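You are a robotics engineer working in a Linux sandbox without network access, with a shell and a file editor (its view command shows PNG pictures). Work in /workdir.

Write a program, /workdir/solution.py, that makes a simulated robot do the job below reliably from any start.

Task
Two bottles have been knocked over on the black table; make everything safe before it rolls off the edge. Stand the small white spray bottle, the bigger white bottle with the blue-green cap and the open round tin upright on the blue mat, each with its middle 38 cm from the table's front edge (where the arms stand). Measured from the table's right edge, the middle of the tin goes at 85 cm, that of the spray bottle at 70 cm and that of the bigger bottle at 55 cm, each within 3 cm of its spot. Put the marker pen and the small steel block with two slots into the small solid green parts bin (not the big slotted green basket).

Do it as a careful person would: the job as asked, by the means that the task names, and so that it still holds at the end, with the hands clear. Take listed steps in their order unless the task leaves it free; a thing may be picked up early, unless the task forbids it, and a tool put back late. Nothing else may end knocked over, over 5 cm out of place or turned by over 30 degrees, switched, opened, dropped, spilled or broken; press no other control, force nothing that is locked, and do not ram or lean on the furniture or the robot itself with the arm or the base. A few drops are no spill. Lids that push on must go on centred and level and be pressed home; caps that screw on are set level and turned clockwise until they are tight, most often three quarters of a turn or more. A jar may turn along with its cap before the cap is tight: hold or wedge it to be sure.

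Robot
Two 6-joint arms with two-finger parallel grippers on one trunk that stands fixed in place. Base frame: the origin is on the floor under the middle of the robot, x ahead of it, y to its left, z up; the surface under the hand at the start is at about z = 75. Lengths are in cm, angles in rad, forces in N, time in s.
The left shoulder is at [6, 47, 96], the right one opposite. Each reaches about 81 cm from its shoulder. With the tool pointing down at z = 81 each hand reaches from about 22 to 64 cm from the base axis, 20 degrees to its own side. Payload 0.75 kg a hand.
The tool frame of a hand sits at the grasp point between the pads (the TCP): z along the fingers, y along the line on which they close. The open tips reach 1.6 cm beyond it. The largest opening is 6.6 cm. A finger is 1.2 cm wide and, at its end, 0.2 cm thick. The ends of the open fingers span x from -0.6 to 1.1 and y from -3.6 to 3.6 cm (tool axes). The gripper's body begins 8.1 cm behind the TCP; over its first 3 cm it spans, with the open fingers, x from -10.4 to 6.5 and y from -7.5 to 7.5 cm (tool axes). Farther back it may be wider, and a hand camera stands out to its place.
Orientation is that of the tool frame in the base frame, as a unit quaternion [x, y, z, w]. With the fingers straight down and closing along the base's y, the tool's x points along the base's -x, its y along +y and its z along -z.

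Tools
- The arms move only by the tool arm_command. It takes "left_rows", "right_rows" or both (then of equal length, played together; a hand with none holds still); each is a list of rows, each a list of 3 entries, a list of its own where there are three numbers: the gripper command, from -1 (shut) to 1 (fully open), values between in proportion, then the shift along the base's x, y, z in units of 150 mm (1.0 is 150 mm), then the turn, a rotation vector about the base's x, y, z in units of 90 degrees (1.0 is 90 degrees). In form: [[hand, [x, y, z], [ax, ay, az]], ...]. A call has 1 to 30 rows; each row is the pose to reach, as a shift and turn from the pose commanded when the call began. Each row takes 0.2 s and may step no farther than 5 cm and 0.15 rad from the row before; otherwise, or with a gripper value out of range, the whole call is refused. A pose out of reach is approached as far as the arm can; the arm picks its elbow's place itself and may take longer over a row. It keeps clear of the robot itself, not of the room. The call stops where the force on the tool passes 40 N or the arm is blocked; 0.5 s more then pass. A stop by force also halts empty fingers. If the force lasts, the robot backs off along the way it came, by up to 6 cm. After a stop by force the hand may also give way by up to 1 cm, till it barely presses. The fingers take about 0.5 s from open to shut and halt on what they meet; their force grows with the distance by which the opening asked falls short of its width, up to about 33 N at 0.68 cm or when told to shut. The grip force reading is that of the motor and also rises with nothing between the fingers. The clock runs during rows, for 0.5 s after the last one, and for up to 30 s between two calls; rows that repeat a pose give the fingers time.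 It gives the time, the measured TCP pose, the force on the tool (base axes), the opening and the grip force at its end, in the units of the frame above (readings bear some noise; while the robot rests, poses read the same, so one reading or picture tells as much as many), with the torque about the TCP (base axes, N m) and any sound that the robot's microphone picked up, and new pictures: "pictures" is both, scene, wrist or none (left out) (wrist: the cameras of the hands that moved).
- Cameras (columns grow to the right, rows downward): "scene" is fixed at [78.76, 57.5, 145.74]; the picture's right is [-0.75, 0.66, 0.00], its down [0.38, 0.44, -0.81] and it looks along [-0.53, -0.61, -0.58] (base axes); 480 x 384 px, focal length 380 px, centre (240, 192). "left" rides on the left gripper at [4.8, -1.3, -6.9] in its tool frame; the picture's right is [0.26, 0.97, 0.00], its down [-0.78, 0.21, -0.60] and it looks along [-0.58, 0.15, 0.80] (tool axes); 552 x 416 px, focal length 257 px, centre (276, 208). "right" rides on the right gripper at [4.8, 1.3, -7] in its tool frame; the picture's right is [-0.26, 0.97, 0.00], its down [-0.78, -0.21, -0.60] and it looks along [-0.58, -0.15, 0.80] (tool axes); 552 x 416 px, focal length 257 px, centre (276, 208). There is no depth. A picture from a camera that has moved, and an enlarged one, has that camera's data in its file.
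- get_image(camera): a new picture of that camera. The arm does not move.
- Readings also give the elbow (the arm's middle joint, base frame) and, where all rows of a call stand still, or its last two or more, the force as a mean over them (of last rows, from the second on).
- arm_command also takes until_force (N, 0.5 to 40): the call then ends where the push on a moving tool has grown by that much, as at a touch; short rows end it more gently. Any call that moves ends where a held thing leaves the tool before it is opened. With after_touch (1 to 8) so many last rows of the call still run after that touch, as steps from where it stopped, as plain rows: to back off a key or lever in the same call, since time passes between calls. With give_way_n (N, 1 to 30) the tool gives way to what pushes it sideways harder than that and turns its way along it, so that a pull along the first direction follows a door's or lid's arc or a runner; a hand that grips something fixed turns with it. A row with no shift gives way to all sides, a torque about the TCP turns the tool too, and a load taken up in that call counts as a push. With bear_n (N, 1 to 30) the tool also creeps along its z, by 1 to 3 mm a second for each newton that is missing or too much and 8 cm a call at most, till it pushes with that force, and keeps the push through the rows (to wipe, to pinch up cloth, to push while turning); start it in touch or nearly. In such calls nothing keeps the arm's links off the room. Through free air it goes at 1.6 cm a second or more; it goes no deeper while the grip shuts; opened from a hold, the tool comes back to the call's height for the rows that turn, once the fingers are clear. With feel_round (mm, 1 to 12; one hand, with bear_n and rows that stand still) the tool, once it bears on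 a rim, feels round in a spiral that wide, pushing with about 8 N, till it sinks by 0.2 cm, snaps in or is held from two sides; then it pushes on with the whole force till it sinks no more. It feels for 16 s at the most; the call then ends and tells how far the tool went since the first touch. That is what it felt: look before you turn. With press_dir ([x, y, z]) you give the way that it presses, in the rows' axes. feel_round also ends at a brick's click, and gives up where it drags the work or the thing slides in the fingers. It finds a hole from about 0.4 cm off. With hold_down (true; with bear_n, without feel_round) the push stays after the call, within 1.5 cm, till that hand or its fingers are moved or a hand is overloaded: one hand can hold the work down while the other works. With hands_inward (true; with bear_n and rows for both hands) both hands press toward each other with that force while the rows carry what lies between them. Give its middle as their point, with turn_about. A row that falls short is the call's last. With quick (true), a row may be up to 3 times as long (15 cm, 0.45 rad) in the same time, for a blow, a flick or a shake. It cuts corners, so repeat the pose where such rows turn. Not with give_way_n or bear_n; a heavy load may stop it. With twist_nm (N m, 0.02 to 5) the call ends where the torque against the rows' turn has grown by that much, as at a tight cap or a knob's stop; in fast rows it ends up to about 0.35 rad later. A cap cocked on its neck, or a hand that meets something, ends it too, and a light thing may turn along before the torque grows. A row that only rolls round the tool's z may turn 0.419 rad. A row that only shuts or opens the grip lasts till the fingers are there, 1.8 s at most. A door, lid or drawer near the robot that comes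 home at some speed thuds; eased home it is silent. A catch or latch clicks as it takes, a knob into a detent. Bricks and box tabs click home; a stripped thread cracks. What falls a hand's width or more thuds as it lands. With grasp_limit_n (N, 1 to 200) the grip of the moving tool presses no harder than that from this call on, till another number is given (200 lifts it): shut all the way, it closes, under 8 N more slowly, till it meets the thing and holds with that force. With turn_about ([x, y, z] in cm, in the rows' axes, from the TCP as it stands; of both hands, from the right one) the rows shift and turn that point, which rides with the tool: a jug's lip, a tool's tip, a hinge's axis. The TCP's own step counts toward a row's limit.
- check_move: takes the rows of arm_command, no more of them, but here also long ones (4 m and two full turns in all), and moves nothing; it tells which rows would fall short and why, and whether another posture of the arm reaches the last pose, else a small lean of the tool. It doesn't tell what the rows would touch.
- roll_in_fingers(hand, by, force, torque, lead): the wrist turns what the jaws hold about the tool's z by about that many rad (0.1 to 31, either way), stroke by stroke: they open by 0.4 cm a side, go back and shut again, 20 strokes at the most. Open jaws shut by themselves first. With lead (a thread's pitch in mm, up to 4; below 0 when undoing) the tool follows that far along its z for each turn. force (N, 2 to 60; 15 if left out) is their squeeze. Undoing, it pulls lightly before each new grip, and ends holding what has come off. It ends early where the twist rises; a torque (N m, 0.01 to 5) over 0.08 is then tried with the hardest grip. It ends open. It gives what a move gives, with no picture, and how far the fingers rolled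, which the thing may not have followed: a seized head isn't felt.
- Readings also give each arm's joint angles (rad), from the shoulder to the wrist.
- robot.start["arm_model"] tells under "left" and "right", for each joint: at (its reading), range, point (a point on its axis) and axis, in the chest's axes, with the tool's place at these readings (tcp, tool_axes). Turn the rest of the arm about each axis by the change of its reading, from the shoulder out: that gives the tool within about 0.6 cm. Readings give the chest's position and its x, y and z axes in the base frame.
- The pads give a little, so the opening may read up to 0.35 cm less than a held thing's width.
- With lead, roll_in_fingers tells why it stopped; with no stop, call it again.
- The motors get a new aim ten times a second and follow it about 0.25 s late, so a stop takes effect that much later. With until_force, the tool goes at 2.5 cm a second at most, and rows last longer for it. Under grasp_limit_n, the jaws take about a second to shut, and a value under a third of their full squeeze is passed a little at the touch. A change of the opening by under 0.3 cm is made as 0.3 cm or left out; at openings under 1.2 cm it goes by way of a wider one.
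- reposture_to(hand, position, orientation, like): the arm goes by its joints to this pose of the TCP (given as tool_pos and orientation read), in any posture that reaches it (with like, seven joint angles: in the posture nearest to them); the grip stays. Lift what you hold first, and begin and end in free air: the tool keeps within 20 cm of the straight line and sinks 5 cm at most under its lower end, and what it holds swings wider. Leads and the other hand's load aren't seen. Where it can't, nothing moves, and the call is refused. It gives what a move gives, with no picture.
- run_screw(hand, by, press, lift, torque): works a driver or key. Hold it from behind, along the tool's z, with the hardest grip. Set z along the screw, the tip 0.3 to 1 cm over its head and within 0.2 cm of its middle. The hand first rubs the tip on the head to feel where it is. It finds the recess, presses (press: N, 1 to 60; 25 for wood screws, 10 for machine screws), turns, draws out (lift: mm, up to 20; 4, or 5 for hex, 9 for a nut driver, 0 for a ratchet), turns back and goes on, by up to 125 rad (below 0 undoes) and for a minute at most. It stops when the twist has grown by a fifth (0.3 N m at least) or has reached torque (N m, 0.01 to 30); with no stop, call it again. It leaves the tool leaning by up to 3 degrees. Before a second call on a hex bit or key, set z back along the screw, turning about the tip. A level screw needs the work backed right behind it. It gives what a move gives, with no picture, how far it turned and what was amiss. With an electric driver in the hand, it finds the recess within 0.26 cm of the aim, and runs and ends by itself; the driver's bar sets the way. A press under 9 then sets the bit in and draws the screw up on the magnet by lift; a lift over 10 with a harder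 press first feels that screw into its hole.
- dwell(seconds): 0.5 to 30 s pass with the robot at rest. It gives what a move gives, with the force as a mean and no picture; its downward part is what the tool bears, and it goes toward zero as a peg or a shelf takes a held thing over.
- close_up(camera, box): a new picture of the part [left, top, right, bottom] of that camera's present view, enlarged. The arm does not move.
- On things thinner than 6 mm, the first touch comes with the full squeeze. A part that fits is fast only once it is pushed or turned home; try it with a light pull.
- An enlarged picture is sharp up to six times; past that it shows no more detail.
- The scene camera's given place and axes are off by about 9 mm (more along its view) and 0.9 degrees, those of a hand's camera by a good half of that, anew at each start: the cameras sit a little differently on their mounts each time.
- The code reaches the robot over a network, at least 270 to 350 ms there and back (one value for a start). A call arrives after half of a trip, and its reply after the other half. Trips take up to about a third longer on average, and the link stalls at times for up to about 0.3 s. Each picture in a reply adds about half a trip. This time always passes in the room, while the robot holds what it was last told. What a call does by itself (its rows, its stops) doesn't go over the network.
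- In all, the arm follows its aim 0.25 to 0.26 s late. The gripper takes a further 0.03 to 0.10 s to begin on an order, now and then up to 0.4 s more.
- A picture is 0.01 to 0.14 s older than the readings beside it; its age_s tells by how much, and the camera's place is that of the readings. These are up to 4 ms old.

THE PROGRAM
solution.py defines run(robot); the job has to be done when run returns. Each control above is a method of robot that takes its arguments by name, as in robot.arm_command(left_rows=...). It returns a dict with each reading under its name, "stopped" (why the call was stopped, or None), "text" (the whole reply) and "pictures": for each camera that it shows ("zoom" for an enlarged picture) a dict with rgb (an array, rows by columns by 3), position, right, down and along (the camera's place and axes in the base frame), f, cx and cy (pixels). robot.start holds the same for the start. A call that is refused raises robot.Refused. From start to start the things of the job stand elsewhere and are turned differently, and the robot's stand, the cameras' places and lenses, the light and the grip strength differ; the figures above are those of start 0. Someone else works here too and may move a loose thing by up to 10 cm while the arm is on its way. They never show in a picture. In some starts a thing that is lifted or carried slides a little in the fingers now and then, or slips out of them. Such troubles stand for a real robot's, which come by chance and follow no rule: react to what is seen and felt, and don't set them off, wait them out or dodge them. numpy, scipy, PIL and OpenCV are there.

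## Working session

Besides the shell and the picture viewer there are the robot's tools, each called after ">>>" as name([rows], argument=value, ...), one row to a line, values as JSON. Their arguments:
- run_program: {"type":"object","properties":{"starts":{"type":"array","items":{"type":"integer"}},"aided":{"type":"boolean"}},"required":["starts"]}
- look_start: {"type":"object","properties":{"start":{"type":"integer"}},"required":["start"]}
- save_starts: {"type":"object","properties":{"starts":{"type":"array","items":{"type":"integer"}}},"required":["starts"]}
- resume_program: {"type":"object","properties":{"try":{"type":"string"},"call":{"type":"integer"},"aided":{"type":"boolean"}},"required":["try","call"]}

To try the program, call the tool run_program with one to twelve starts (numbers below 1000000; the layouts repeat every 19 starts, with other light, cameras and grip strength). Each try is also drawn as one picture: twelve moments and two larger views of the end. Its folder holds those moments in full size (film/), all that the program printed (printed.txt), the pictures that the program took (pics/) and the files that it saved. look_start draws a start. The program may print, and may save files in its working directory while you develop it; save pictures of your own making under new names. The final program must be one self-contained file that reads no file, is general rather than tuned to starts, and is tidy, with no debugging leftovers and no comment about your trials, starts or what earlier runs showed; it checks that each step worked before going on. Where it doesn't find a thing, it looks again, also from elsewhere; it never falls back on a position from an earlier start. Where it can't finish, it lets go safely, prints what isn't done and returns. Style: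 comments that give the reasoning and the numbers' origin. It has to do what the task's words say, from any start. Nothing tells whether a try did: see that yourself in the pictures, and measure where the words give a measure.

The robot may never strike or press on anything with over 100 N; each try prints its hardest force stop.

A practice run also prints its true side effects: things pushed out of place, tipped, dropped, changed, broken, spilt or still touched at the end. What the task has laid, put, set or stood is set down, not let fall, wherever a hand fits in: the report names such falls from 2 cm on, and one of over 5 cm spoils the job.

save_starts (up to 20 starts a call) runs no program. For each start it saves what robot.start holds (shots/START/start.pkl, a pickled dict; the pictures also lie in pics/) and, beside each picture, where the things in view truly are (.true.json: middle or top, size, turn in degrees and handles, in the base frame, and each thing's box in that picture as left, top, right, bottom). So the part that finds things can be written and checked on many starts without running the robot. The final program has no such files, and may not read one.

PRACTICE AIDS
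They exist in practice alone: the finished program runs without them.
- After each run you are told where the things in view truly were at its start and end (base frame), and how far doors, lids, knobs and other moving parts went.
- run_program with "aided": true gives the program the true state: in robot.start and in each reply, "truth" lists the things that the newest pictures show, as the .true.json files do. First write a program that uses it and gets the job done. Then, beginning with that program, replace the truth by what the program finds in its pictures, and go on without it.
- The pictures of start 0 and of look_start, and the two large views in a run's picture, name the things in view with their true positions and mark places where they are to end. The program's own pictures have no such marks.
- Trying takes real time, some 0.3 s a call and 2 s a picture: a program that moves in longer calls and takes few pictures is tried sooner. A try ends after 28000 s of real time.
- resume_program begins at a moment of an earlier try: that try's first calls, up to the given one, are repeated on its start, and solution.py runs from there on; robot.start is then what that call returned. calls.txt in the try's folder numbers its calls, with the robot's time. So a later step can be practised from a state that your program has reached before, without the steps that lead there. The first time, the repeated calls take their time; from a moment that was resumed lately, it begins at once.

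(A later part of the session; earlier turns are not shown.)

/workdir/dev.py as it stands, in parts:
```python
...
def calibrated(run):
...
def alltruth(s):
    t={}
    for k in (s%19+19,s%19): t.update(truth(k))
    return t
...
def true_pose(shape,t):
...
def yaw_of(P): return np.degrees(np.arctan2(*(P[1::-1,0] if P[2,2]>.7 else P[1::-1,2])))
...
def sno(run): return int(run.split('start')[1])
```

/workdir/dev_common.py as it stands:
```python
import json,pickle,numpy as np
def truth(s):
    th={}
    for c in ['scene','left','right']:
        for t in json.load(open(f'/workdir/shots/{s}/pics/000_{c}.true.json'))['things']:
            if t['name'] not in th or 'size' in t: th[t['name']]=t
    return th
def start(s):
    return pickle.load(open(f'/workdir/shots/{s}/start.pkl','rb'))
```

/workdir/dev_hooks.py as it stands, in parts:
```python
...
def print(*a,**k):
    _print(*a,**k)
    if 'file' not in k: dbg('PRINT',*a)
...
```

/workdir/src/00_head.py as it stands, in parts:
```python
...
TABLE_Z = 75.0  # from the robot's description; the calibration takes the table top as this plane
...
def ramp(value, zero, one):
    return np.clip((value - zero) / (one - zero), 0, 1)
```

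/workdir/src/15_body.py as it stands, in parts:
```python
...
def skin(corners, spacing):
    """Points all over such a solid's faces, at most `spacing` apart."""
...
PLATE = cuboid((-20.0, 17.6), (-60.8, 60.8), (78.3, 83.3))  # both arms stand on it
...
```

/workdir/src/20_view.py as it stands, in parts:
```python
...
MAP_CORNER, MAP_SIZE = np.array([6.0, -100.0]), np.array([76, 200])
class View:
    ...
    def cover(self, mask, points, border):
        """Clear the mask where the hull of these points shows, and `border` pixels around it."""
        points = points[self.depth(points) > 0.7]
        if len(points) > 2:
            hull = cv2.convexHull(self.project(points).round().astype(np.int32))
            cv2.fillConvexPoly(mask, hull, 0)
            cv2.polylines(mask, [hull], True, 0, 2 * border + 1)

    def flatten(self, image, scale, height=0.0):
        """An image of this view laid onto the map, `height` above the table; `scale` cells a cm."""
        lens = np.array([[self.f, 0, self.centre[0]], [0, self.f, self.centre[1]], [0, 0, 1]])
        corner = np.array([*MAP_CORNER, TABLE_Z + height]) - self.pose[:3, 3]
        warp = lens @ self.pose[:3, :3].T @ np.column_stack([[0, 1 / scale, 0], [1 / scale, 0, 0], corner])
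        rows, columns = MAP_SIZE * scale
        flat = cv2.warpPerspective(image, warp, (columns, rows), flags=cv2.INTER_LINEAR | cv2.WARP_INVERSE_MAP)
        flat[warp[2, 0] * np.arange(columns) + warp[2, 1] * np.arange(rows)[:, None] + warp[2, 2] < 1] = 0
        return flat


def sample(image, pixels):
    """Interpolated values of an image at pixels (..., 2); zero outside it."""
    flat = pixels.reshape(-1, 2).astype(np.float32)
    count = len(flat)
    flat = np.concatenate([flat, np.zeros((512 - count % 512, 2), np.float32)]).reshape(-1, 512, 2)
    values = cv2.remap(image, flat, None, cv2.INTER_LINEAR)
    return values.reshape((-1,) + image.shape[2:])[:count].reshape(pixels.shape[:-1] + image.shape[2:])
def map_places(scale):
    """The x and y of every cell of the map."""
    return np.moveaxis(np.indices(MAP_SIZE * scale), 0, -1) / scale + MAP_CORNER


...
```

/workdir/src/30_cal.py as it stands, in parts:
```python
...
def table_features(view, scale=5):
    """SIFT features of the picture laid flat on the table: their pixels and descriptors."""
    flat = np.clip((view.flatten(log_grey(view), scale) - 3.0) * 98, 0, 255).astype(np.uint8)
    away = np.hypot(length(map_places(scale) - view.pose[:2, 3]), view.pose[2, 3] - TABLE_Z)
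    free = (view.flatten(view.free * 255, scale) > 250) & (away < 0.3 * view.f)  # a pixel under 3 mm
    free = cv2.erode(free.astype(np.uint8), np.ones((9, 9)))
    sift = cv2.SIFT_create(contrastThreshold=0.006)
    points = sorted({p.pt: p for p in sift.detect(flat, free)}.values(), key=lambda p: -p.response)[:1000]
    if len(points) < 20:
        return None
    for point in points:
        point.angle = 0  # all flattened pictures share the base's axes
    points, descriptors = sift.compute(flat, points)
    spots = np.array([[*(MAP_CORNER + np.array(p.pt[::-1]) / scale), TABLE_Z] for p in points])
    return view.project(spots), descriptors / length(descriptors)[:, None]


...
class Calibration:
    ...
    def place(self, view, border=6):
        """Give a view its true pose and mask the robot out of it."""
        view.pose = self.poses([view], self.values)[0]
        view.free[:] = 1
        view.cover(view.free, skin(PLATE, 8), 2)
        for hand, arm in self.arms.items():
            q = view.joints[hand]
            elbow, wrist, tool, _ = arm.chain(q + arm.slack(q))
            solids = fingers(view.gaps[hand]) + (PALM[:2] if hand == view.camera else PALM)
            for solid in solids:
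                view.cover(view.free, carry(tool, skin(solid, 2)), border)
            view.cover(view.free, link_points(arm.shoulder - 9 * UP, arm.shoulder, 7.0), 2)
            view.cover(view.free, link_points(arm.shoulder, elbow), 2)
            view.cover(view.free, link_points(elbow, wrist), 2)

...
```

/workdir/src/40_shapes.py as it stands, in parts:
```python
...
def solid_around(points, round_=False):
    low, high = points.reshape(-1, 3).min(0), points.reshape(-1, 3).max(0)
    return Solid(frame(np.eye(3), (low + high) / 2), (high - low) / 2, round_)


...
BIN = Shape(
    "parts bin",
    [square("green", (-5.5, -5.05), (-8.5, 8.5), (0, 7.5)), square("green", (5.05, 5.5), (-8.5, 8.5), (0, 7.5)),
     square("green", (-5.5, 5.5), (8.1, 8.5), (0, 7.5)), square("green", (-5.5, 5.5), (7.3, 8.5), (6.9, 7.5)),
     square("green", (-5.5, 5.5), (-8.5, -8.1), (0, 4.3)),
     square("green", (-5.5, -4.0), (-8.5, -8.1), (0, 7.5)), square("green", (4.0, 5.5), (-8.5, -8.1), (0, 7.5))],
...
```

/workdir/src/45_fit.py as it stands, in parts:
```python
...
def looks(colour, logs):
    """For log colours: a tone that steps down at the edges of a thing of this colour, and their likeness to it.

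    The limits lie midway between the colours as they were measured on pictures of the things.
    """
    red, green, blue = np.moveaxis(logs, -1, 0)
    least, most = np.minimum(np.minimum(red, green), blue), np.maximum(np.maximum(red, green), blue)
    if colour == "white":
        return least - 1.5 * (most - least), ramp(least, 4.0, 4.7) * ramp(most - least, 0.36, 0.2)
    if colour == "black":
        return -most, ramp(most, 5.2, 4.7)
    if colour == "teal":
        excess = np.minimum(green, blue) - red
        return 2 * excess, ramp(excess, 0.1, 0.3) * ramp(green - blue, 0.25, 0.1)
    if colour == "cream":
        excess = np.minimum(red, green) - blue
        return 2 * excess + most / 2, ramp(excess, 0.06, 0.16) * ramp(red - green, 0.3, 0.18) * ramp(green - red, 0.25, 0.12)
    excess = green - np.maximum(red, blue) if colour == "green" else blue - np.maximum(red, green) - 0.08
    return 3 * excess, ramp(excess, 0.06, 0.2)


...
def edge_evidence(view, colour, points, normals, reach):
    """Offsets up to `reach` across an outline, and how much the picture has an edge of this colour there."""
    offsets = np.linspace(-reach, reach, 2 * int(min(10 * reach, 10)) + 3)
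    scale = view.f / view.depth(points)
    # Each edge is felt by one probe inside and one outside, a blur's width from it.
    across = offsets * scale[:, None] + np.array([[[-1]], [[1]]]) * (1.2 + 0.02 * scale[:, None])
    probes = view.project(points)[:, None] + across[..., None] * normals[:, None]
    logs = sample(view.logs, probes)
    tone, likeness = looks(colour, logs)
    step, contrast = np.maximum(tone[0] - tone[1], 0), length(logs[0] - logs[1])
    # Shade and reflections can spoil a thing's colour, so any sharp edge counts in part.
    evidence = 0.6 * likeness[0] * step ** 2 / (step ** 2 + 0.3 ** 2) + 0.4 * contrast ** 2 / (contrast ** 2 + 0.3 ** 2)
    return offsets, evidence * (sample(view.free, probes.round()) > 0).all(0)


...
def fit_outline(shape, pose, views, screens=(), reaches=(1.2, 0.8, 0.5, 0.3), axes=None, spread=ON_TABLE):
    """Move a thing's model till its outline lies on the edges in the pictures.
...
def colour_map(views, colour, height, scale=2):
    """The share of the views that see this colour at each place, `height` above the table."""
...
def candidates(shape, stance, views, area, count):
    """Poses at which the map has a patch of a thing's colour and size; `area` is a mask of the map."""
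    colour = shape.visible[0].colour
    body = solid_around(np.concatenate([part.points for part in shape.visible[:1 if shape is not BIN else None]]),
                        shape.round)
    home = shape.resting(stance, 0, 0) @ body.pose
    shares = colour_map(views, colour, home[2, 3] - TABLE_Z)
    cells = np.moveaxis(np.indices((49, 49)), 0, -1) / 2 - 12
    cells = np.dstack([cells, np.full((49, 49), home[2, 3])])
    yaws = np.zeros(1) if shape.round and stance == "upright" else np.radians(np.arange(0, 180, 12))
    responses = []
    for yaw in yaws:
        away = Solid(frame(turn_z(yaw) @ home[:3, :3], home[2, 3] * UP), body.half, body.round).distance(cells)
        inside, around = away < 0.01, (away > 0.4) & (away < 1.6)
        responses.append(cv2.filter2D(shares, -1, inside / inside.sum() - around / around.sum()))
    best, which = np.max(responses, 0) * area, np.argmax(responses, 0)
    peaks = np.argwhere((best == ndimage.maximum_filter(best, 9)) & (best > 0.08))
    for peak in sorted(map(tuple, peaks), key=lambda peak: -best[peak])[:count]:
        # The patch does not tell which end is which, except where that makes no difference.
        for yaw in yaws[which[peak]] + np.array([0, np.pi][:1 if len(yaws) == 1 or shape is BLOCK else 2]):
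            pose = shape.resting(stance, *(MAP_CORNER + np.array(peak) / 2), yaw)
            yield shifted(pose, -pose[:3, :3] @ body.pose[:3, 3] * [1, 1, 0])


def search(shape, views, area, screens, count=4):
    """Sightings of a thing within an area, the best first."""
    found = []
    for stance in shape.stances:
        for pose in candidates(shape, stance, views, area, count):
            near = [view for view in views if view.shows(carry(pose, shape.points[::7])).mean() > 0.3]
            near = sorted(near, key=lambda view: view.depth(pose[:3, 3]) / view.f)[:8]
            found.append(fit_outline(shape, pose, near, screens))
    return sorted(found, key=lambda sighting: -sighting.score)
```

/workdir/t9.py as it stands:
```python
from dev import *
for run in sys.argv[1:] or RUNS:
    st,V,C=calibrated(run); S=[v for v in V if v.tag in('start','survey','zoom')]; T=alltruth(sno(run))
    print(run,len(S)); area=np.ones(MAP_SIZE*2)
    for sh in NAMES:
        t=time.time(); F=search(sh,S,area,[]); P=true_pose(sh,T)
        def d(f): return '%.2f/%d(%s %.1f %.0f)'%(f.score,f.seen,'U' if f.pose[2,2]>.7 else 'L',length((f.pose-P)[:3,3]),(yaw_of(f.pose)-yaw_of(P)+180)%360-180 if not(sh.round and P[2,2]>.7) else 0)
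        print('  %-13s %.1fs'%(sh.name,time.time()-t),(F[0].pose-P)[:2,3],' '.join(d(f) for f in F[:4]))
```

View /workdir/view/s.png

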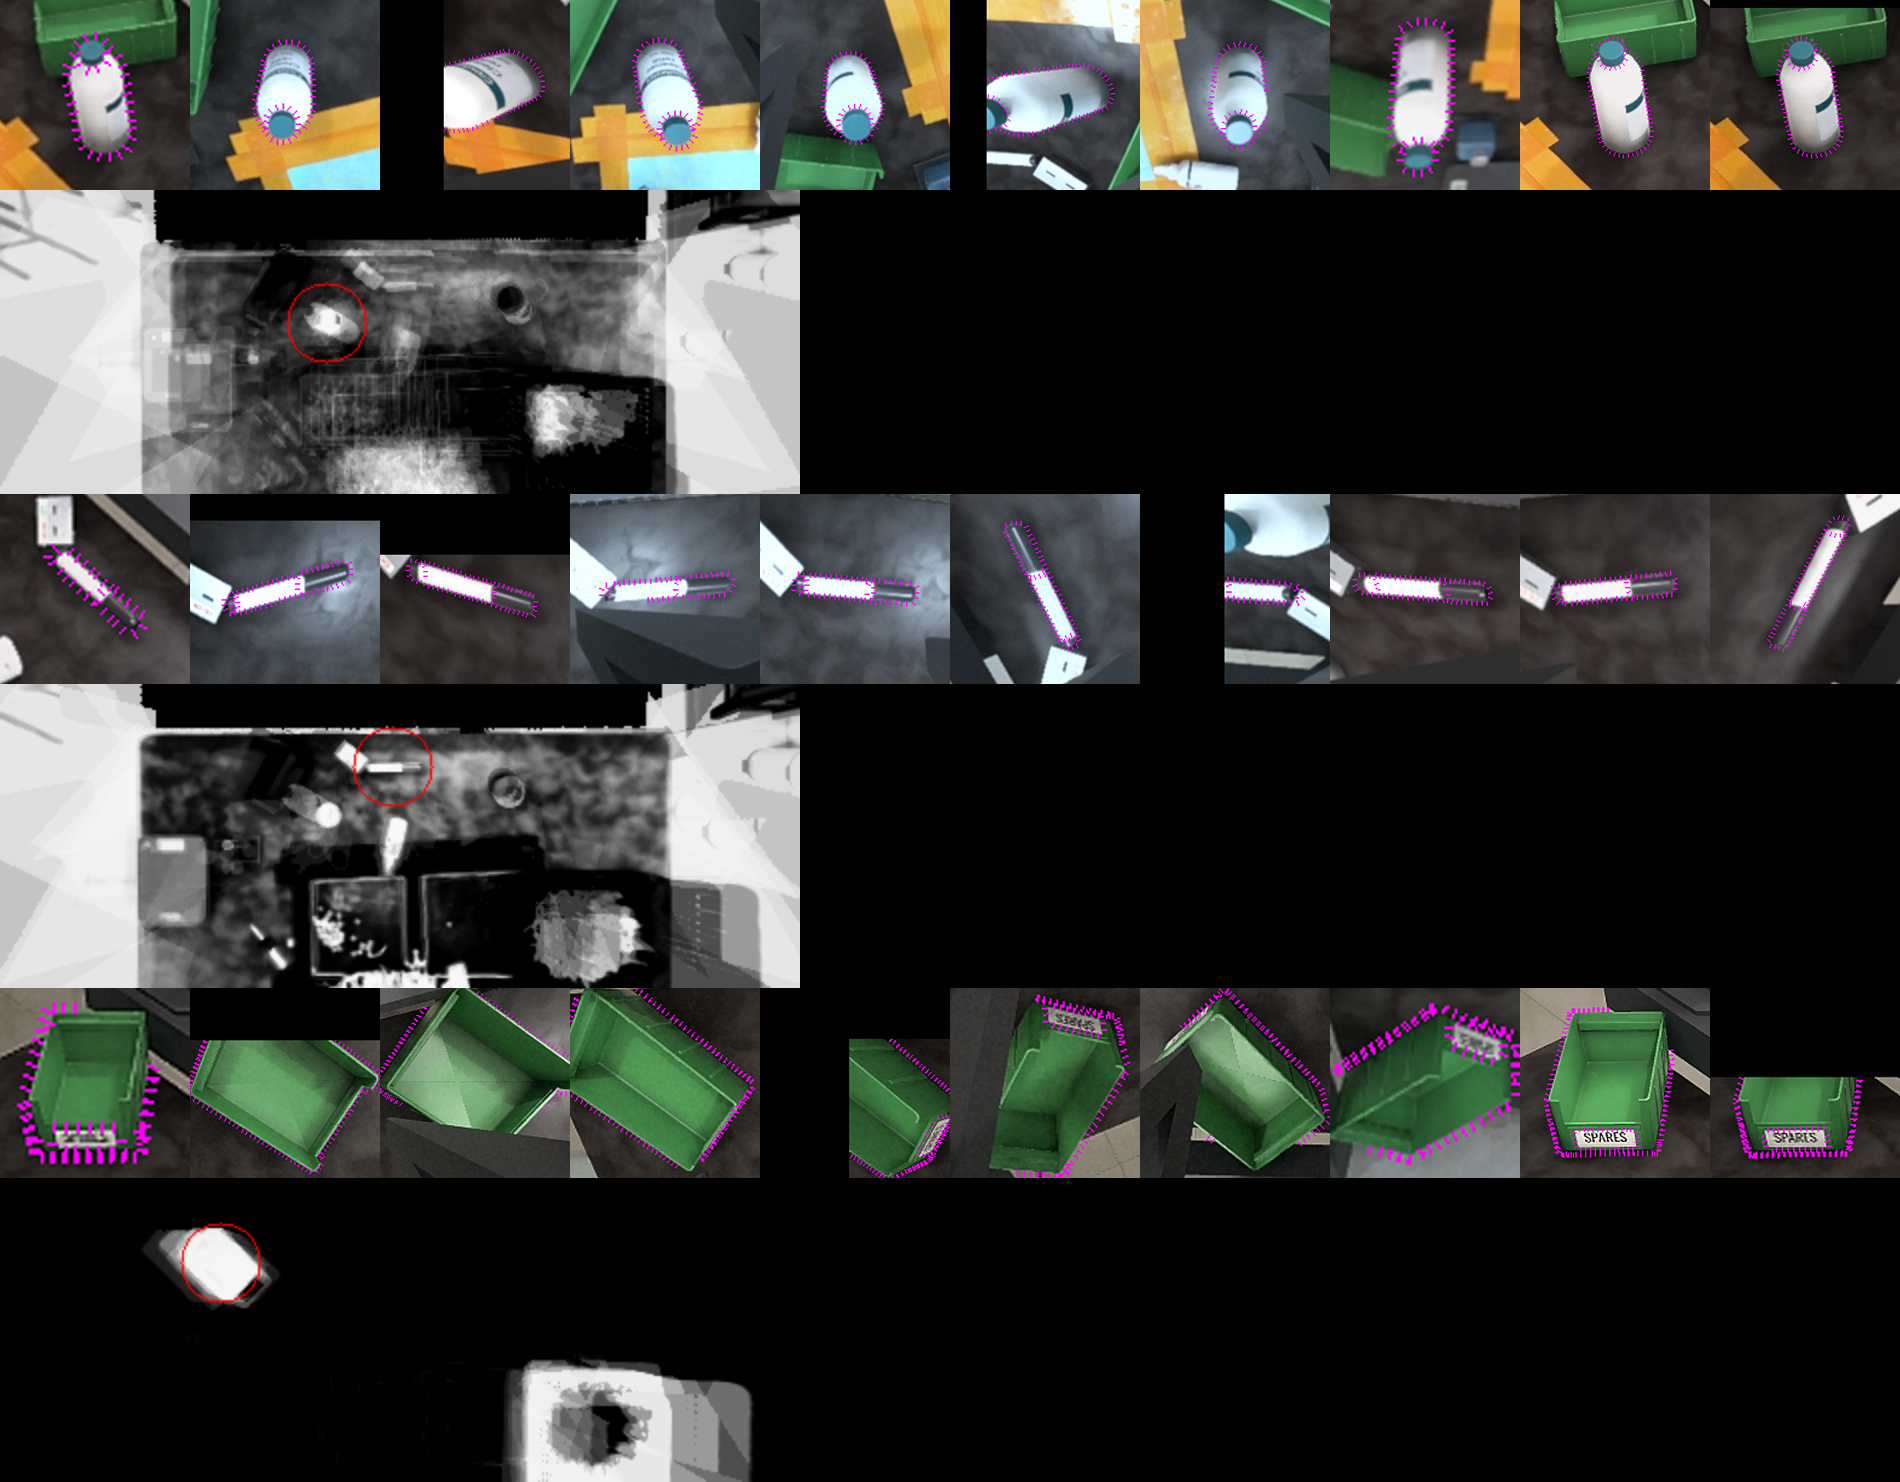

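```bash
cd /workdir && python - <<'E'
s=open('src/45_fit.py').read()
s=s.replace("ramp(least, 4.0, 4.7) * ramp(most - least, 0.36, 0.2)","ramp(least, 4.1, 5.3) * ramp(most - least, 0.34, 0.18)")
s=s.replace("return -most, ramp(most, 5.2, 4.7)","return -most, ramp(most, 5.2, 4.3)")
s=s.replace("ramp(excess, 0.1, 0.3) * ramp(green - blue","ramp(excess, 0.1, 0.4) * ramp(green - blue")
s=s.replace("ramp(excess, 0.06, 0.16) * ramp(red","ramp(excess, 0.06, 0.25) * ramp(red")
s=s.replace("return 3 * excess, ramp(excess, 0.06, 0.2)","return 3 * excess, ramp(excess, 0.06, 0.3)")
s=s.replace("    evidence = 0.6 * likeness[0] * step ** 2 / (step ** 2 + 0.3 ** 2) + 0.4 * contrast ** 2 / (contrast ** 2 + 0.3 ** 2)",
"    evidence = (0.6 * np.minimum(2 * likeness[0], 1) * step ** 2 / (step ** 2 + 0.3 ** 2)\n                + 0.4 * contrast ** 2 / (contrast ** 2 + 0.3 ** 2))")
s=s.replace("    shares = colour_map(views, colour, home[2, 3] - TABLE_Z)\n","""    levels = (-0.6, 0, 0.6) if stance == "upright" and body.half[2] > 1 else (0,)
    shares = np.mean([colour_map(views, colour, home[2, 3] + level * body.half[2] - TABLE_Z) for level in levels], 0)
""")
s=s.replace("found.append(fit_outline(shape, pose, near, screens))","found.append(fit_outline(shape, pose, near, screens, (2.0, 1.4, 1.0, 0.6, 0.3)))")
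s=s.replace("count=4):","count=5):")
open('src/45_fit.py','w').write(s)
s=open('src/30_cal.py').read()
s=s.replace("        view.cover(view.free, skin(PLATE, 8), 2)\n","")
s=s.replace("    free = (view.flatten(view.free * 255, scale) > 250) & (away < 0.3 * view.f)","    free = view.open_table(scale) & (away < 0.3 * view.f)")
open('src/30_cal.py','w').write(s)
s=open('src/20_view.py').read()
s=s.replace('''        return flat

''','''        return flat

    def open_table(self, scale):
        """The cells of the map, at the table's height, that neither the arms nor their plate hide."""
        free = self.free * 255
        self.cover(free, skin(PLATE, 8), 2)
        return self.flatten(free, scale) > 250

''',1)
open('src/20_view.py','w').write(s)
s=open('t9.py').read()
s=s.replace("area=np.ones(MAP_SIZE*2)","m=np.array(T['blue mat']['top']); X=map_places(2); area=(X[...,0]>max(18,m[0]-41))&(X[...,0]<m[0]+8)&(abs(X[...,1]-m[1])<66)")
s=s.replace("search(sh,S,area,[])","search(sh,S,area,[solid_around(PLATE)])")
open('t9.py','w').write(s)
E
python t9.py
```

```text
006_start2 20
  spray bottle  1.0s [-0.05  0.06] 0.88/362(U 0.1 0) 0.51/368(L 10.5 0) 0.44/291(U 18.2 0) 0.44/237(L 56.4 0)
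  bigger bottle 0.7s [-0.04  0.16] 0.87/368(U 0.2 0) 0.37/489(L 6.0 0) 0.34/581(L 17.0 0) 0.33/450(U 19.5 0)
  tin           0.4s [-0.17 -0.03] 0.83/725(U 0.2 0) 0.51/424(L 0.4 0) 0.50/486(L 0.4 0) 0.25/293(L 31.4 0)
  marker pen    0.4s [-0.13  0.22] 0.65/461(L 0.3 0) 0.58/468(L 4.2 180) 0.53/99(L 55.1 -111) 0.50/105(L 59.1 67)
  steel block   0.3s [-0.09  0.11] 0.83/346(U 0.1 -180) 0.44/180(U 49.5 -117) 0.38/369(U 14.7 147) 0.31/341(U 11.1 150)
  parts bin     1.0s [ 0.03 -0.02] 0.83/1236(U 0.0 -0) 0.70/1526(U 0.1 179) 0.47/534(U 103.4 173) 0.39/611(U 103.4 -7)
006_start6 20
  spray bottle  1.0s [ 0.62 -0.57] 0.92/314(U 0.8 0) 0.53/399(L 18.7 0) 0.43/424(L 15.7 0) 0.42/493(L 31.0 0)
  bigger bottle 0.7s [ 0.18 -0.81] 0.90/590(L 0.8 -1) 0.71/595(L 2.6 179) 0.35/457(U 7.4 52) 0.34/425(U 31.5 7)
  tin           0.6s [ 0.76 -0.46] 0.78/565(U 0.9 0) 0.52/379(L 1.0 0) 0.50/417(L 1.1 0) 0.28/143(L 58.2 0)
  marker pen    0.5s [ 0.48 -0.39] 0.71/443(L 0.6 -1) 0.55/454(L 3.5 179) 0.45/246(L 33.6 -83) 0.43/318(L 19.2 -81)
  steel block   0.3s [ 0.33 -0.59] 0.89/379(U 0.7 -1) 0.50/323(U 44.1 -45) 0.45/348(U 12.9 -52) 0.30/383(U 22.4 -81)
  parts bin     0.8s [ 33.71 108.7 ] 0.42/549(U 113.8 33) 0.41/660(U 113.6 -147) 0.25/1052(U 88.6 -111) 0.25/955(U 88.5 70)
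007_start10 20
  spray bottle  1.0s [0.28 0.08] 0.87/371(L 0.3 -0) 0.57/377(L 3.2 -178) 0.46/277(U 7.9 -10) 0.43/398(L 16.9 0)
  bigger bottle 0.7s [0.29 0.2 ] 0.84/397(U 0.3 0) 0.48/428(L 23.9 0) 0.37/470(L 23.8 0) 0.36/468(L 7.4 0)
  tin           0.5s [ 0.34 -0.05] 0.82/564(U 0.3 0) 0.52/385(L 0.6 0) 0.52/400(L 0.6 0) 0.24/325(L 20.8 0)
  marker pen    0.5s [0.44 0.07] 0.65/372(L 0.4 1) 0.58/380(L 4.2 -180) 0.42/367(L 9.6 104) 0.40/255(L 62.7 1)
  steel block   0.3s [0.33 0.12] 0.81/312(U 0.4 -180) 0.46/257(U 50.1 -87) 0.45/232(U 18.5 -178) 0.38/331(U 14.7 -14)
  parts bin     0.9s [ 32.9  104.42] 0.44/405(U 109.5 -60) 0.43/571(U 99.0 -61) 0.43/514(U 109.8 120) 0.39/1214(U 3.1 96)
007_start13 20
  spray bottle  0.8s [-0.6   0.15] 0.88/351(U 0.6 0) 0.40/318(U 19.7 0) 0.39/18(L 66.5 0) 0.38/387(L 20.3 0)
  bigger bottle 0.5s [-0.43  0.15] 0.84/426(U 0.5 0) 0.31/468(L 5.5 0) 0.29/479(L 5.2 0) 0.28/15(L 86.0 0)
  tin           0.6s [-0.88  0.21] 0.80/476(U 0.9 0) 0.58/318(L 1.0 0) 0.58/326(L 1.0 0) 0.22/336(L 14.0 0)
  marker pen    0.4s [-0.25  0.09] 0.72/330(L 0.3 1) 0.60/367(L 4.1 -179) 0.49/70(L 76.2 -14) 0.46/72(L 79.8 164)
  steel block   0.2s [-0.42 -0.02] 0.87/282(U 0.4 -179) 0.52/329(U 44.9 -122) 0.38/295(U 13.3 -151) 0.32/358(U 19.6 -137)
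  parts bin     0.9s [-0.06 -0.16] 0.78/1282(U 0.2 -0) 0.70/1214(U 0.3 180) 0.37/546(U 91.0 -124) 0.37/501(U 93.5 -29)
007_start14 20
  spray bottle  0.9s [0.37 0.01] 0.91/323(U 0.4 0) 0.49/464(L 33.6 0) 0.42/452(L 29.5 0) 0.41/362(U 17.7 0)
  bigger bottle 0.7s [0.46 0.05] 0.85/465(U 0.5 0) 0.35/146(L 75.3 0) 0.34/481(L 24.8 0) 0.34/164(L 74.3 0)
  tin           0.6s [ 0.35 -0.05] 0.80/491(U 0.4 0) 0.53/338(L 0.6 0) 0.50/427(L 0.6 0) 0.27/298(L 38.6 0)
  marker pen    0.5s [ 0.43 -0.17] 0.66/409(L 0.5 1) 0.57/411(L 4.5 -180) 0.37/305(L 65.5 -98) 0.36/274(L 69.5 80)
  steel block   0.3s [0.48 0.04] 0.79/353(U 0.5 0) 0.53/256(U 28.5 -25) 0.34/327(U 38.5 -85) 0.33/340(U 29.2 32)
  parts bin     1.0s [ 0.72 -0.14] 0.77/1182(U 0.7 -2) 0.67/1317(U 0.8 179) 0.32/767(U 108.1 38) 0.32/610(U 108.0 -142)
007_start18 20
  spray bottle  1.0s [ 0.15 -0.43] 0.88/388(L 0.5 -1) 0.59/388(L 4.9 178) 0.55/255(U 7.0 -83) 0.52/430(L 21.4 163)
  bigger bottle 0.7s [-0.28 -0.57] 0.82/457(U 0.6 0) 0.44/491(L 28.5 0) 0.41/305(U 24.8 0) 0.41/475(L 30.5 0)
  tin           0.3s [ 0.11 -0.32] 0.78/549(U 0.3 0) 0.53/486(L 0.4 0) 0.50/390(L 0.4 0) 0.23/294(L 29.6 0)
  marker pen    0.5s [-0.12 -0.43] 0.66/447(L 0.4 -2) 0.57/439(L 4.2 179) 0.46/466(L 5.5 70) 0.42/251(L 59.9 -98)
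  steel block   0.3s [-0.11 -0.48] 0.81/390(U 0.5 -1) 0.54/325(U 13.7 11) 0.51/241(U 51.3 21) 0.36/367(U 6.2 -43)
  parts bin     0.9s [26.38 82.29] 0.51/567(U 86.4 101) 0.45/909(U 63.5 14) 0.44/642(U 86.9 -79) 0.44/964(U 63.5 -167)
007_start3 20
  spray bottle  0.9s [-0.49 -0.04] 0.86/427(L 0.5 0) 0.59/422(L 4.7 180) 0.45/464(L 26.9 56) 0.40/346(U 24.8 -52)
  bigger bottle 0.7s [-0.26  0.14] 0.84/433(U 0.3 0) 0.40/501(L 7.3 0) 0.39/482(L 5.7 0) 0.38/255(L 75.0 0)
  tin           0.5s [-0.41 -0.14] 0.80/685(U 0.4 0) 0.55/450(L 0.5 0) 0.54/521(L 0.5 0) 0.23/312(L 55.0 0)
  marker pen    0.4s [-0.19  0.05] 0.66/445(L 0.2 -4) 0.61/401(L 3.9 -180) 0.42/410(L 20.9 -33) 0.41/137(L 57.1 150)
  steel block   0.3s [-0.27  0.2 ] 0.75/364(U 0.3 180) 0.52/210(U 32.0 -180) 0.42/337(U 29.4 121) 0.38/341(U 21.0 -120)
  parts bin     0.9s [-0.15  0.11] 0.78/1303(U 0.2 0) 0.66/1280(U 0.2 -180) 0.34/727(U 91.9 -43) 0.33/657(U 104.5 -42)
007_start5 20
  spray bottle  0.9s [-0.05  0.17] 0.91/358(U 0.2 0) 0.42/332(U 17.7 0) 0.39/418(L 19.0 0) 0.39/343(L 56.8 0)
  bigger bottle 0.7s [-0.03  0.12] 0.80/419(U 0.1 0) 0.40/245(L 74.9 0) 0.40/228(L 75.5 0) 0.32/580(L 5.9 0)
  tin           0.6s [-0.08  0.2 ] 0.79/491(U 0.2 0) 0.50/338(L 1.5 0) 0.49/357(L 1.5 0) 0.20/422(L 61.5 0)
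  marker pen    0.5s [-0.15  0.23] 0.82/392(L 0.3 -0) 0.58/413(L 4.1 180) 0.47/168(L 64.0 -139) 0.45/133(L 67.7 39)
  steel block   0.3s [-0.01  0.07] 0.61/366(U 0.1 -0) 0.53/276(U 36.7 -30) 0.38/344(U 14.2 48) 0.34/407(U 23.8 -21)
  parts bin     1.0s [ 0.01 -0.13] 0.82/1388(U 0.1 1) 0.73/1248(U 0.2 -179) 0.48/690(U 110.8 -43) 0.45/810(U 110.4 137)
008_start4 20
  spray bottle  0.9s [-0.12  0.32] 0.89/293(U 0.3 0) 0.53/447(L 13.1 0) 0.46/464(L 9.1 0) 0.42/137(L 59.5 0)
  bigger bottle 0.7s [-0.1   0.16] 0.83/453(U 0.2 0) 0.37/450(L 6.1 0) 0.34/495(L 7.0 0) 0.33/384(U 19.8 0)
  tin           0.5s [-0.22  0.44] 0.81/672(U 0.5 0) 0.53/422(L 0.8 0) 0.51/483(L 0.8 0) 0.22/358(L 41.2 0)
  marker pen    0.5s [-0.12  0.22] 0.74/359(L 0.3 0) 0.60/350(L 4.0 -180) 0.40/267(L 67.4 79) 0.39/288(L 63.6 -96)
  steel block   0.3s [-0.13  0.22] 0.87/403(U 0.3 180) 0.54/246(U 49.3 -180) 0.39/280(U 16.8 -109) 0.35/346(U 9.9 131)
  parts bin     1.0s [-0.06 -0.22] 0.83/1250(U 0.2 0) 0.77/1180(U 0.2 180) 0.47/573(U 103.7 -114) 0.47/505(U 103.6 66)
009_start3 22
  spray bottle  1.0s [-0.32 -0.06] 0.88/449(L 0.3 0) 0.64/407(L 4.6 -180) 0.41/432(L 26.8 53) 0.39/474(L 31.4 -124)
  bigger bottle 0.7s [-0.12  0.08] 0.85/420(U 0.1 0) 0.41/539(L 25.7 0) 0.40/542(L 7.4 0) 0.39/520(L 27.5 0)
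  tin           0.4s [-0.26 -0.08] 0.80/612(U 0.3 0) 0.55/370(L 0.4 0) 0.53/487(L 0.4 0) 0.12/371(L 29.8 0)
  marker pen    0.5s [-0.21 -0.06] 0.74/434(L 0.2 -0) 0.60/437(L 4.0 -180) 0.45/379(L 21.0 -34) 0.40/139(L 57.3 149)
  steel block   0.3s [-0.11  0.13] 0.75/339(U 0.2 180) 0.44/202(U 32.3 -180) 0.39/340(U 29.3 122) 0.36/395(U 20.9 -119)
  parts bin     1.1s [-0.03  0.01] 0.78/1261(U 0.0 0) 0.68/1250(U 0.2 -180) 0.39/952(U 83.6 -111) 0.39/1023(U 83.7 68)
010_start19 22
  spray bottle  1.0s [-0.54  0.16] 0.91/503(L 0.6 -0) 0.57/516(L 5.0 180) 0.46/457(L 25.4 -115) 0.43/337(U 24.6 5)
  bigger bottle 0.7s [-0.42  0.08] 0.81/436(U 0.4 0) 0.37/617(L 19.3 0) 0.34/617(L 20.1 0) 0.33/162(L 76.0 0)
  tin           0.6s [-0.5   0.01] 0.78/645(U 0.5 0) 0.48/409(L 0.8 0) 0.46/446(L 0.8 0) 0.16/434(L 23.5 0)
  marker pen    0.5s [-0.08 -0.15] 0.66/535(L 0.2 -1) 0.62/481(L 4.1 179) 0.40/416(L 9.5 -37) 0.38/440(L 12.9 137)
  steel block   0.3s [-0.41  0.09] 0.78/378(U 0.4 1) 0.51/203(U 49.1 40) 0.47/410(U 21.1 114) 0.36/406(U 24.7 117)
  parts bin     1.1s [-0.34 -0.07] 0.78/1222(U 0.3 1) 0.71/1283(U 0.4 -180) 0.52/537(U 89.6 113) 0.44/611(U 90.1 -67)
010_start20 22
  spray bottle  1.0s [-0.09  0.12] 0.89/347(U 0.1 0) 0.45/326(U 17.7 0) 0.43/421(L 7.0 0) 0.43/467(L 11.7 0)
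  bigger bottle 0.7s [-0.07  0.13] 0.85/423(U 0.1 0) 0.33/564(L 9.4 0) 0.31/542(L 15.6 0) 0.31/537(L 8.1 0)
  tin           0.6s [-0.06  0.08] 0.82/651(U 0.1 0) 0.57/428(L 0.4 0) 0.57/461(L 0.4 0) 0.32/436(L 33.2 0)
  marker pen    0.5s [-0.18  0.01] 0.73/452(L 0.2 -2) 0.60/453(L 3.9 177) 0.46/430(L 15.0 -88) 0.45/452(L 17.8 90)
  steel block   0.3s [-0.05  0.07] 0.81/368(U 0.1 1) 0.52/248(U 50.9 -28) 0.45/332(U 8.0 11) 0.41/373(U 18.1 -91)
  parts bin     1.0s [-0.18 -0.07] 0.78/980(U 0.2 -1) 0.74/880(U 0.2 179) 0.43/629(U 108.6 78) 0.38/659(U 108.5 -100)
010_start21 22
  spray bottle  1.0s [-0.04  0.05] 0.85/364(U 0.1 0) 0.46/324(U 9.1 0) 0.43/465(L 10.3 0) 0.43/491(L 10.5 0)
  bigger bottle 0.7s [0.04 0.12] 0.88/442(U 0.1 0) 0.38/483(L 17.4 0) 0.35/171(U 60.2 0) 0.33/569(L 7.1 0)
  tin           0.6s [-0.13 -0.  ] 0.79/627(U 0.1 0) 0.53/373(L 0.4 0) 0.52/431(L 0.4 0) 0.25/430(L 32.5 0)
  marker pen    0.4s [-0.06  0.21] 0.63/483(L 0.2 1) 0.51/466(L 4.2 180) 0.45/108(L 55.4 -113) 0.45/428(L 15.0 -118)
  steel block   0.3s [-0.02  0.1 ] 0.80/392(U 0.1 -180) 0.53/227(U 49.3 -134) 0.36/412(U 10.4 -153) 0.36/345(U 14.6 148)
  parts bin     1.0s [ 0.1  -0.03] 0.81/1267(U 0.1 0) 0.67/1442(U 0.2 180) 0.45/536(U 102.4 171) 0.40/606(U 102.7 -8)
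010_start23 22
  spray bottle  1.0s [-0.19  0.32] 0.91/359(U 0.4 0) 0.56/355(L 13.0 0) 0.48/523(L 6.6 0) 0.45/424(L 9.2 0)
  bigger bottle 0.7s [-0.12  0.19] 0.76/385(U 0.2 0) 0.40/529(L 14.2 0) 0.39/601(L 15.9 0) 0.29/489(L 7.3 0)
  tin           0.4s [-0.3   0.41] 0.81/633(U 0.5 0) 0.56/362(L 0.7 0) 0.54/446(L 0.6 0) 0.15/440(L 36.8 0)
  marker pen    0.4s [-0.15  0.24] 0.74/461(L 0.3 0) 0.61/432(L 3.9 -180) 0.53/100(L 52.5 47) 0.48/96(L 56.4 -132)
  steel block   0.3s [-0.16  0.24] 0.85/379(U 0.3 180) 0.40/247(U 49.1 -167) 0.37/363(U 16.7 -110) 0.35/361(U 9.4 -102)
  parts bin     1.0s [-0.04 -0.1 ] 0.82/1221(U 0.1 0) 0.76/1158(U 0.1 180) 0.50/553(U 100.9 66) 0.50/657(U 101.8 -113)
010_start24 22
  spray bottle  0.9s [-0.25  0.07] 0.89/339(U 0.3 0) 0.44/328(U 18.0 0) 0.42/438(L 18.9 0) 0.40/448(L 23.3 0)
  bigger bottle 0.7s [-0.26  0.05] 0.81/419(U 0.3 0) 0.35/187(L 74.8 0) 0.35/251(U 61.4 0) 0.35/175(L 75.9 0)
  tin           0.6s [-0.22  0.05] 0.78/567(U 0.2 0) 0.49/357(L 1.2 0) 0.47/430(L 1.2 0) 0.18/391(L 44.9 0)
  marker pen    0.5s [-0.36  0.16] 0.79/494(L 0.4 -0) 0.59/458(L 4.3 -180) 0.41/271(L 48.9 87) 0.38/295(L 52.8 -95)
  steel block   0.3s [-0.26  0.06] 0.80/347(U 0.3 -0) 0.51/234(U 36.7 -28) 0.40/412(U 15.1 -108) 0.37/402(U 23.4 33)
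  parts bin     1.0s [ 28.65 106.24] 0.48/560(U 110.0 -41) 0.47/642(U 110.5 141) 0.28/955(U 95.4 130) 0.27/819(U 95.3 -51)
010_start25 22
  spray bottle  1.0s [ 0.7  -0.58] 0.89/295(U 0.9 0) 0.43/440(L 31.3 0) 0.41/452(L 30.7 0) 0.40/387(L 6.7 0)
  bigger bottle 0.7s [ 0.23 -0.82] 0.90/527(L 0.9 -1) 0.64/544(L 2.0 179) 0.40/144(L 82.1 71) 0.38/150(L 80.9 -112)
  tin           0.3s [ 0.87 -0.5 ] 0.79/539(U 1.0 0) 0.47/324(L 1.1 0) 0.47/350(L 1.1 0) 0.12/104(L 51.9 0)
  marker pen    0.5s [ 0.53 -0.44] 0.63/405(L 0.7 -1) 0.54/462(L 3.4 178) 0.41/302(L 57.6 -87) 0.39/307(L 53.8 97)
  steel block   0.3s [ 0.41 -0.61] 0.92/340(U 0.7 -1) 0.50/270(U 44.3 -39) 0.48/322(U 13.2 -54) 0.28/350(U 22.8 -30)
  parts bin     0.9s [ 33.5  104.68] 0.52/536(U 109.9 35) 0.48/589(U 110.2 -144) 0.34/679(U 88.9 -57) 0.30/721(U 88.8 123)
010_start28 22
  spray bottle  1.0s [-0.28 -0.49] 0.90/530(L 0.6 -0) 0.66/498(L 4.7 180) 0.42/477(L 20.2 -148) 0.42/371(U 20.2 6)
  bigger bottle 0.7s [-0.25  0.15] 0.86/474(U 0.3 0) 0.39/551(L 5.8 0) 0.37/605(L 6.0 0) 0.34/644(L 20.4 0)
  tin           0.4s [-0.24  0.07] 0.79/606(U 0.2 0) 0.50/362(L 0.6 0) 0.46/448(L 0.7 0) 0.23/355(L 32.9 0)
  marker pen    0.5s [0.07 0.22] 0.65/411(L 0.2 2) 0.56/432(L 4.3 180) 0.38/459(L 13.3 115) 0.37/266(L 58.3 164)
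  steel block   0.3s [-0.24  0.13] 0.79/405(U 0.3 0) 0.54/219(U 46.0 58) 0.46/429(U 16.5 -33) 0.37/437(U 19.0 -25)
  parts bin     1.0s [-0.19  0.01] 0.78/1269(U 0.2 -0) 0.69/1369(U 0.2 -180) 0.55/682(U 73.8 127) 0.54/761(U 73.9 -53)
010_start29 22
  spray bottle  1.0s [ 0.23 -0.25] 0.89/473(L 0.3 -0) 0.72/455(L 1.5 1) 0.60/433(L 6.2 -180) 0.56/459(L 2.6 -176)
  bigger bottle 0.7s [0.34 0.17] 0.83/436(U 0.4 0) 0.42/448(L 7.5 0) 0.38/496(L 5.9 0) 0.36/553(L 24.1 0)
  tin           0.4s [ 0.3  -0.05] 0.85/571(U 0.3 0) 0.56/401(L 0.4 0) 0.54/434(L 0.4 0) 0.22/348(L 33.7 0)
  marker pen    0.5s [0.44 0.05] 0.62/393(L 0.4 2) 0.57/373(L 4.2 -180) 0.41/264(L 62.6 2) 0.41/297(L 59.1 -175)
  steel block   0.3s [0.34 0.08] 0.85/376(U 0.3 -180) 0.55/259(U 50.2 -95) 0.41/412(U 15.1 178) 0.38/347(U 18.0 -176)
  parts bin     0.9s [ 33.2  106.13] 0.48/441(U 111.2 -59) 0.39/530(U 110.3 121) 0.38/757(U 90.8 -130) 0.36/665(U 91.9 -39)
010_start31 22
  spray bottle  1.0s [-0.27  0.08] 0.87/358(U 0.3 0) 0.42/401(L 9.4 0) 0.41/380(L 11.6 0) 0.39/455(L 4.8 0)
  bigger bottle 0.7s [-0.23  0.15] 0.81/499(U 0.3 0) 0.34/562(L 16.4 0) 0.32/151(L 74.9 0) 0.30/605(L 17.2 0)
  tin           0.6s [-0.3   0.05] 0.80/631(U 0.3 0) 0.57/430(L 0.5 0) 0.56/524(L 0.5 0) 0.24/323(L 35.8 0)
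  marker pen    0.5s [-0.18 -0.02] 0.63/494(L 0.2 -1) 0.53/490(L 3.8 -180) 0.40/459(L 28.2 179) 0.38/254(L 64.4 77)
  steel block   0.3s [-0.29  0.12] 0.84/313(U 0.3 -179) 0.54/233(U 50.3 173) 0.36/415(U 13.3 -101) 0.34/360(U 11.0 154)
  parts bin     1.0s [-0.14 -0.08] 0.75/1281(U 0.2 -0) 0.50/1238(U 0.6 175) 0.45/377(U 89.8 -9) 0.40/463(U 90.0 171)
010_start32 22
  spray bottle  1.0s [-0.93  0.26] 0.93/366(U 1.0 0) 0.41/331(U 18.8 0) 0.40/83(L 58.9 0) 0.40/88(L 61.2 0)
  bigger bottle 0.7s [-0.75  0.33] 0.78/407(U 0.8 0) 0.42/527(L 8.0 0) 0.40/101(L 76.0 0) 0.37/108(L 74.5 0)
  tin           0.5s [-1.2   0.19] 0.81/432(U 1.2 0) 0.56/270(L 1.3 0) 0.53/390(L 1.2 0) 0.13/330(L 40.8 0)
  marker pen    0.5s [-0.94 -0.14] 0.61/449(L 1.0 -2) 0.52/415(L 3.6 178) 0.38/334(L 44.9 29) 0.36/353(L 40.9 -148)
  steel block   0.2s [-0.75  0.13] 0.87/275(U 0.8 -179) 0.53/331(U 44.4 -121) 0.52/60(U 82.3 -46) 0.39/320(U 20.5 -103)
  parts bin     0.8s [-0.41  0.21] 0.78/1206(U 0.5 0) 0.67/1265(U 0.6 -180) 0.53/640(U 93.6 -7) 0.47/748(U 93.3 172)
010_start37 22
  spray bottle  1.0s [ 0.17 -0.45] 0.91/442(L 0.5 -1) 0.60/433(L 5.0 179) 0.46/510(L 18.4 165) 0.45/294(U 7.0 -82)
  bigger bottle 0.7s [-0.47 -0.48] 0.81/437(U 0.7 0) 0.45/525(L 28.4 0) 0.43/482(L 30.5 0) 0.38/512(L 24.8 0)
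  tin           0.4s [-0.02 -0.3 ] 0.79/568(U 0.3 0) 0.49/356(L 0.4 0) 0.46/436(L 0.4 0) 0.19/208(L 56.4 0)
  marker pen    0.5s [-0.31 -0.37] 0.69/472(L 0.5 -1) 0.60/491(L 4.4 179) 0.40/526(L 4.7 51) 0.38/316(L 59.2 -95)
  steel block   0.3s [-0.3  -0.45] 0.89/410(U 0.5 -1) 0.51/279(U 50.6 24) 0.48/366(U 13.6 14) 0.42/348(U 18.0 23)
  parts bin     1.0s [-0.62 -0.55] 0.78/1393(U 0.8 -1) 0.71/1279(U 0.8 179) 0.49/1019(U 4.7 -91) 0.47/1190(U 4.8 90)
```

```bash
cd /workdir && python - <<'E'
s=open('src/45_fit.py').read()
s=s.replace("inside, around = away < 0.01, (away > 0.4) & (away < 1.6)","inside, around = away < 0.01, (away > 0.4) & (away < 1.2 + 0.6 * body.half.min())")
s=s.replace("np.indices((49, 49)), 0, -1) / 2 - 12","np.indices((57, 57)), 0, -1) / 2 - 14").replace("np.full((49, 49)","np.full((57, 57)")
open('src/45_fit.py','w').write(s)
E
cat > t11.py <<'E'
from dev import *
for run in ('010_start25','010_start24','010_start29','007_start18'):
    st,V,C=calibrated(run); S=[v for v in V if v.tag in('start','survey','zoom')]; T=alltruth(sno(run)); P=true_pose(BIN,T)
    m=np.array(T['blue mat']['top']); X=map_places(2); area=(X[...,0]>max(18,m[0]-41))&(X[...,0]<m[0]+8)&(abs(X[...,1]-m[1])<66)
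    print(run,P[:2,3],yaw_of(P),[(p[:2,3],round(yaw_of(p))) for p in list(candidates(BIN,'upright',S,area,8))[::2]])
E
python t11.py
```

```text
010_start25 [ 27.2 -44.9] 137.0 [(array([ 27. , -45.5]), 132), (array([60.5, 36.5]), 84), (array([59.5, 60. ]), 168)]
010_start24 [ 30.1 -45. ] -146.0 [(array([ 30., -45.]), 36), (array([56. , 39.5]), 24), (array([57.5, 61. ]), 168)]
010_start29 [ 30.7 -45.6] -133.0 [(array([ 31.5, -45.5]), 48), (array([62. , 39.5]), 12), (array([63. , 59.5]), 168)]
007_start18 [ 28.3 -26.3] 72.0 [(array([ 24.5, -26. ]), 156), (array([54. , 56.5]), 168), (array([53. , 32.5]), 12), (array([56., 30.]), 84), (array([51. , 42.5]), 168)]
```

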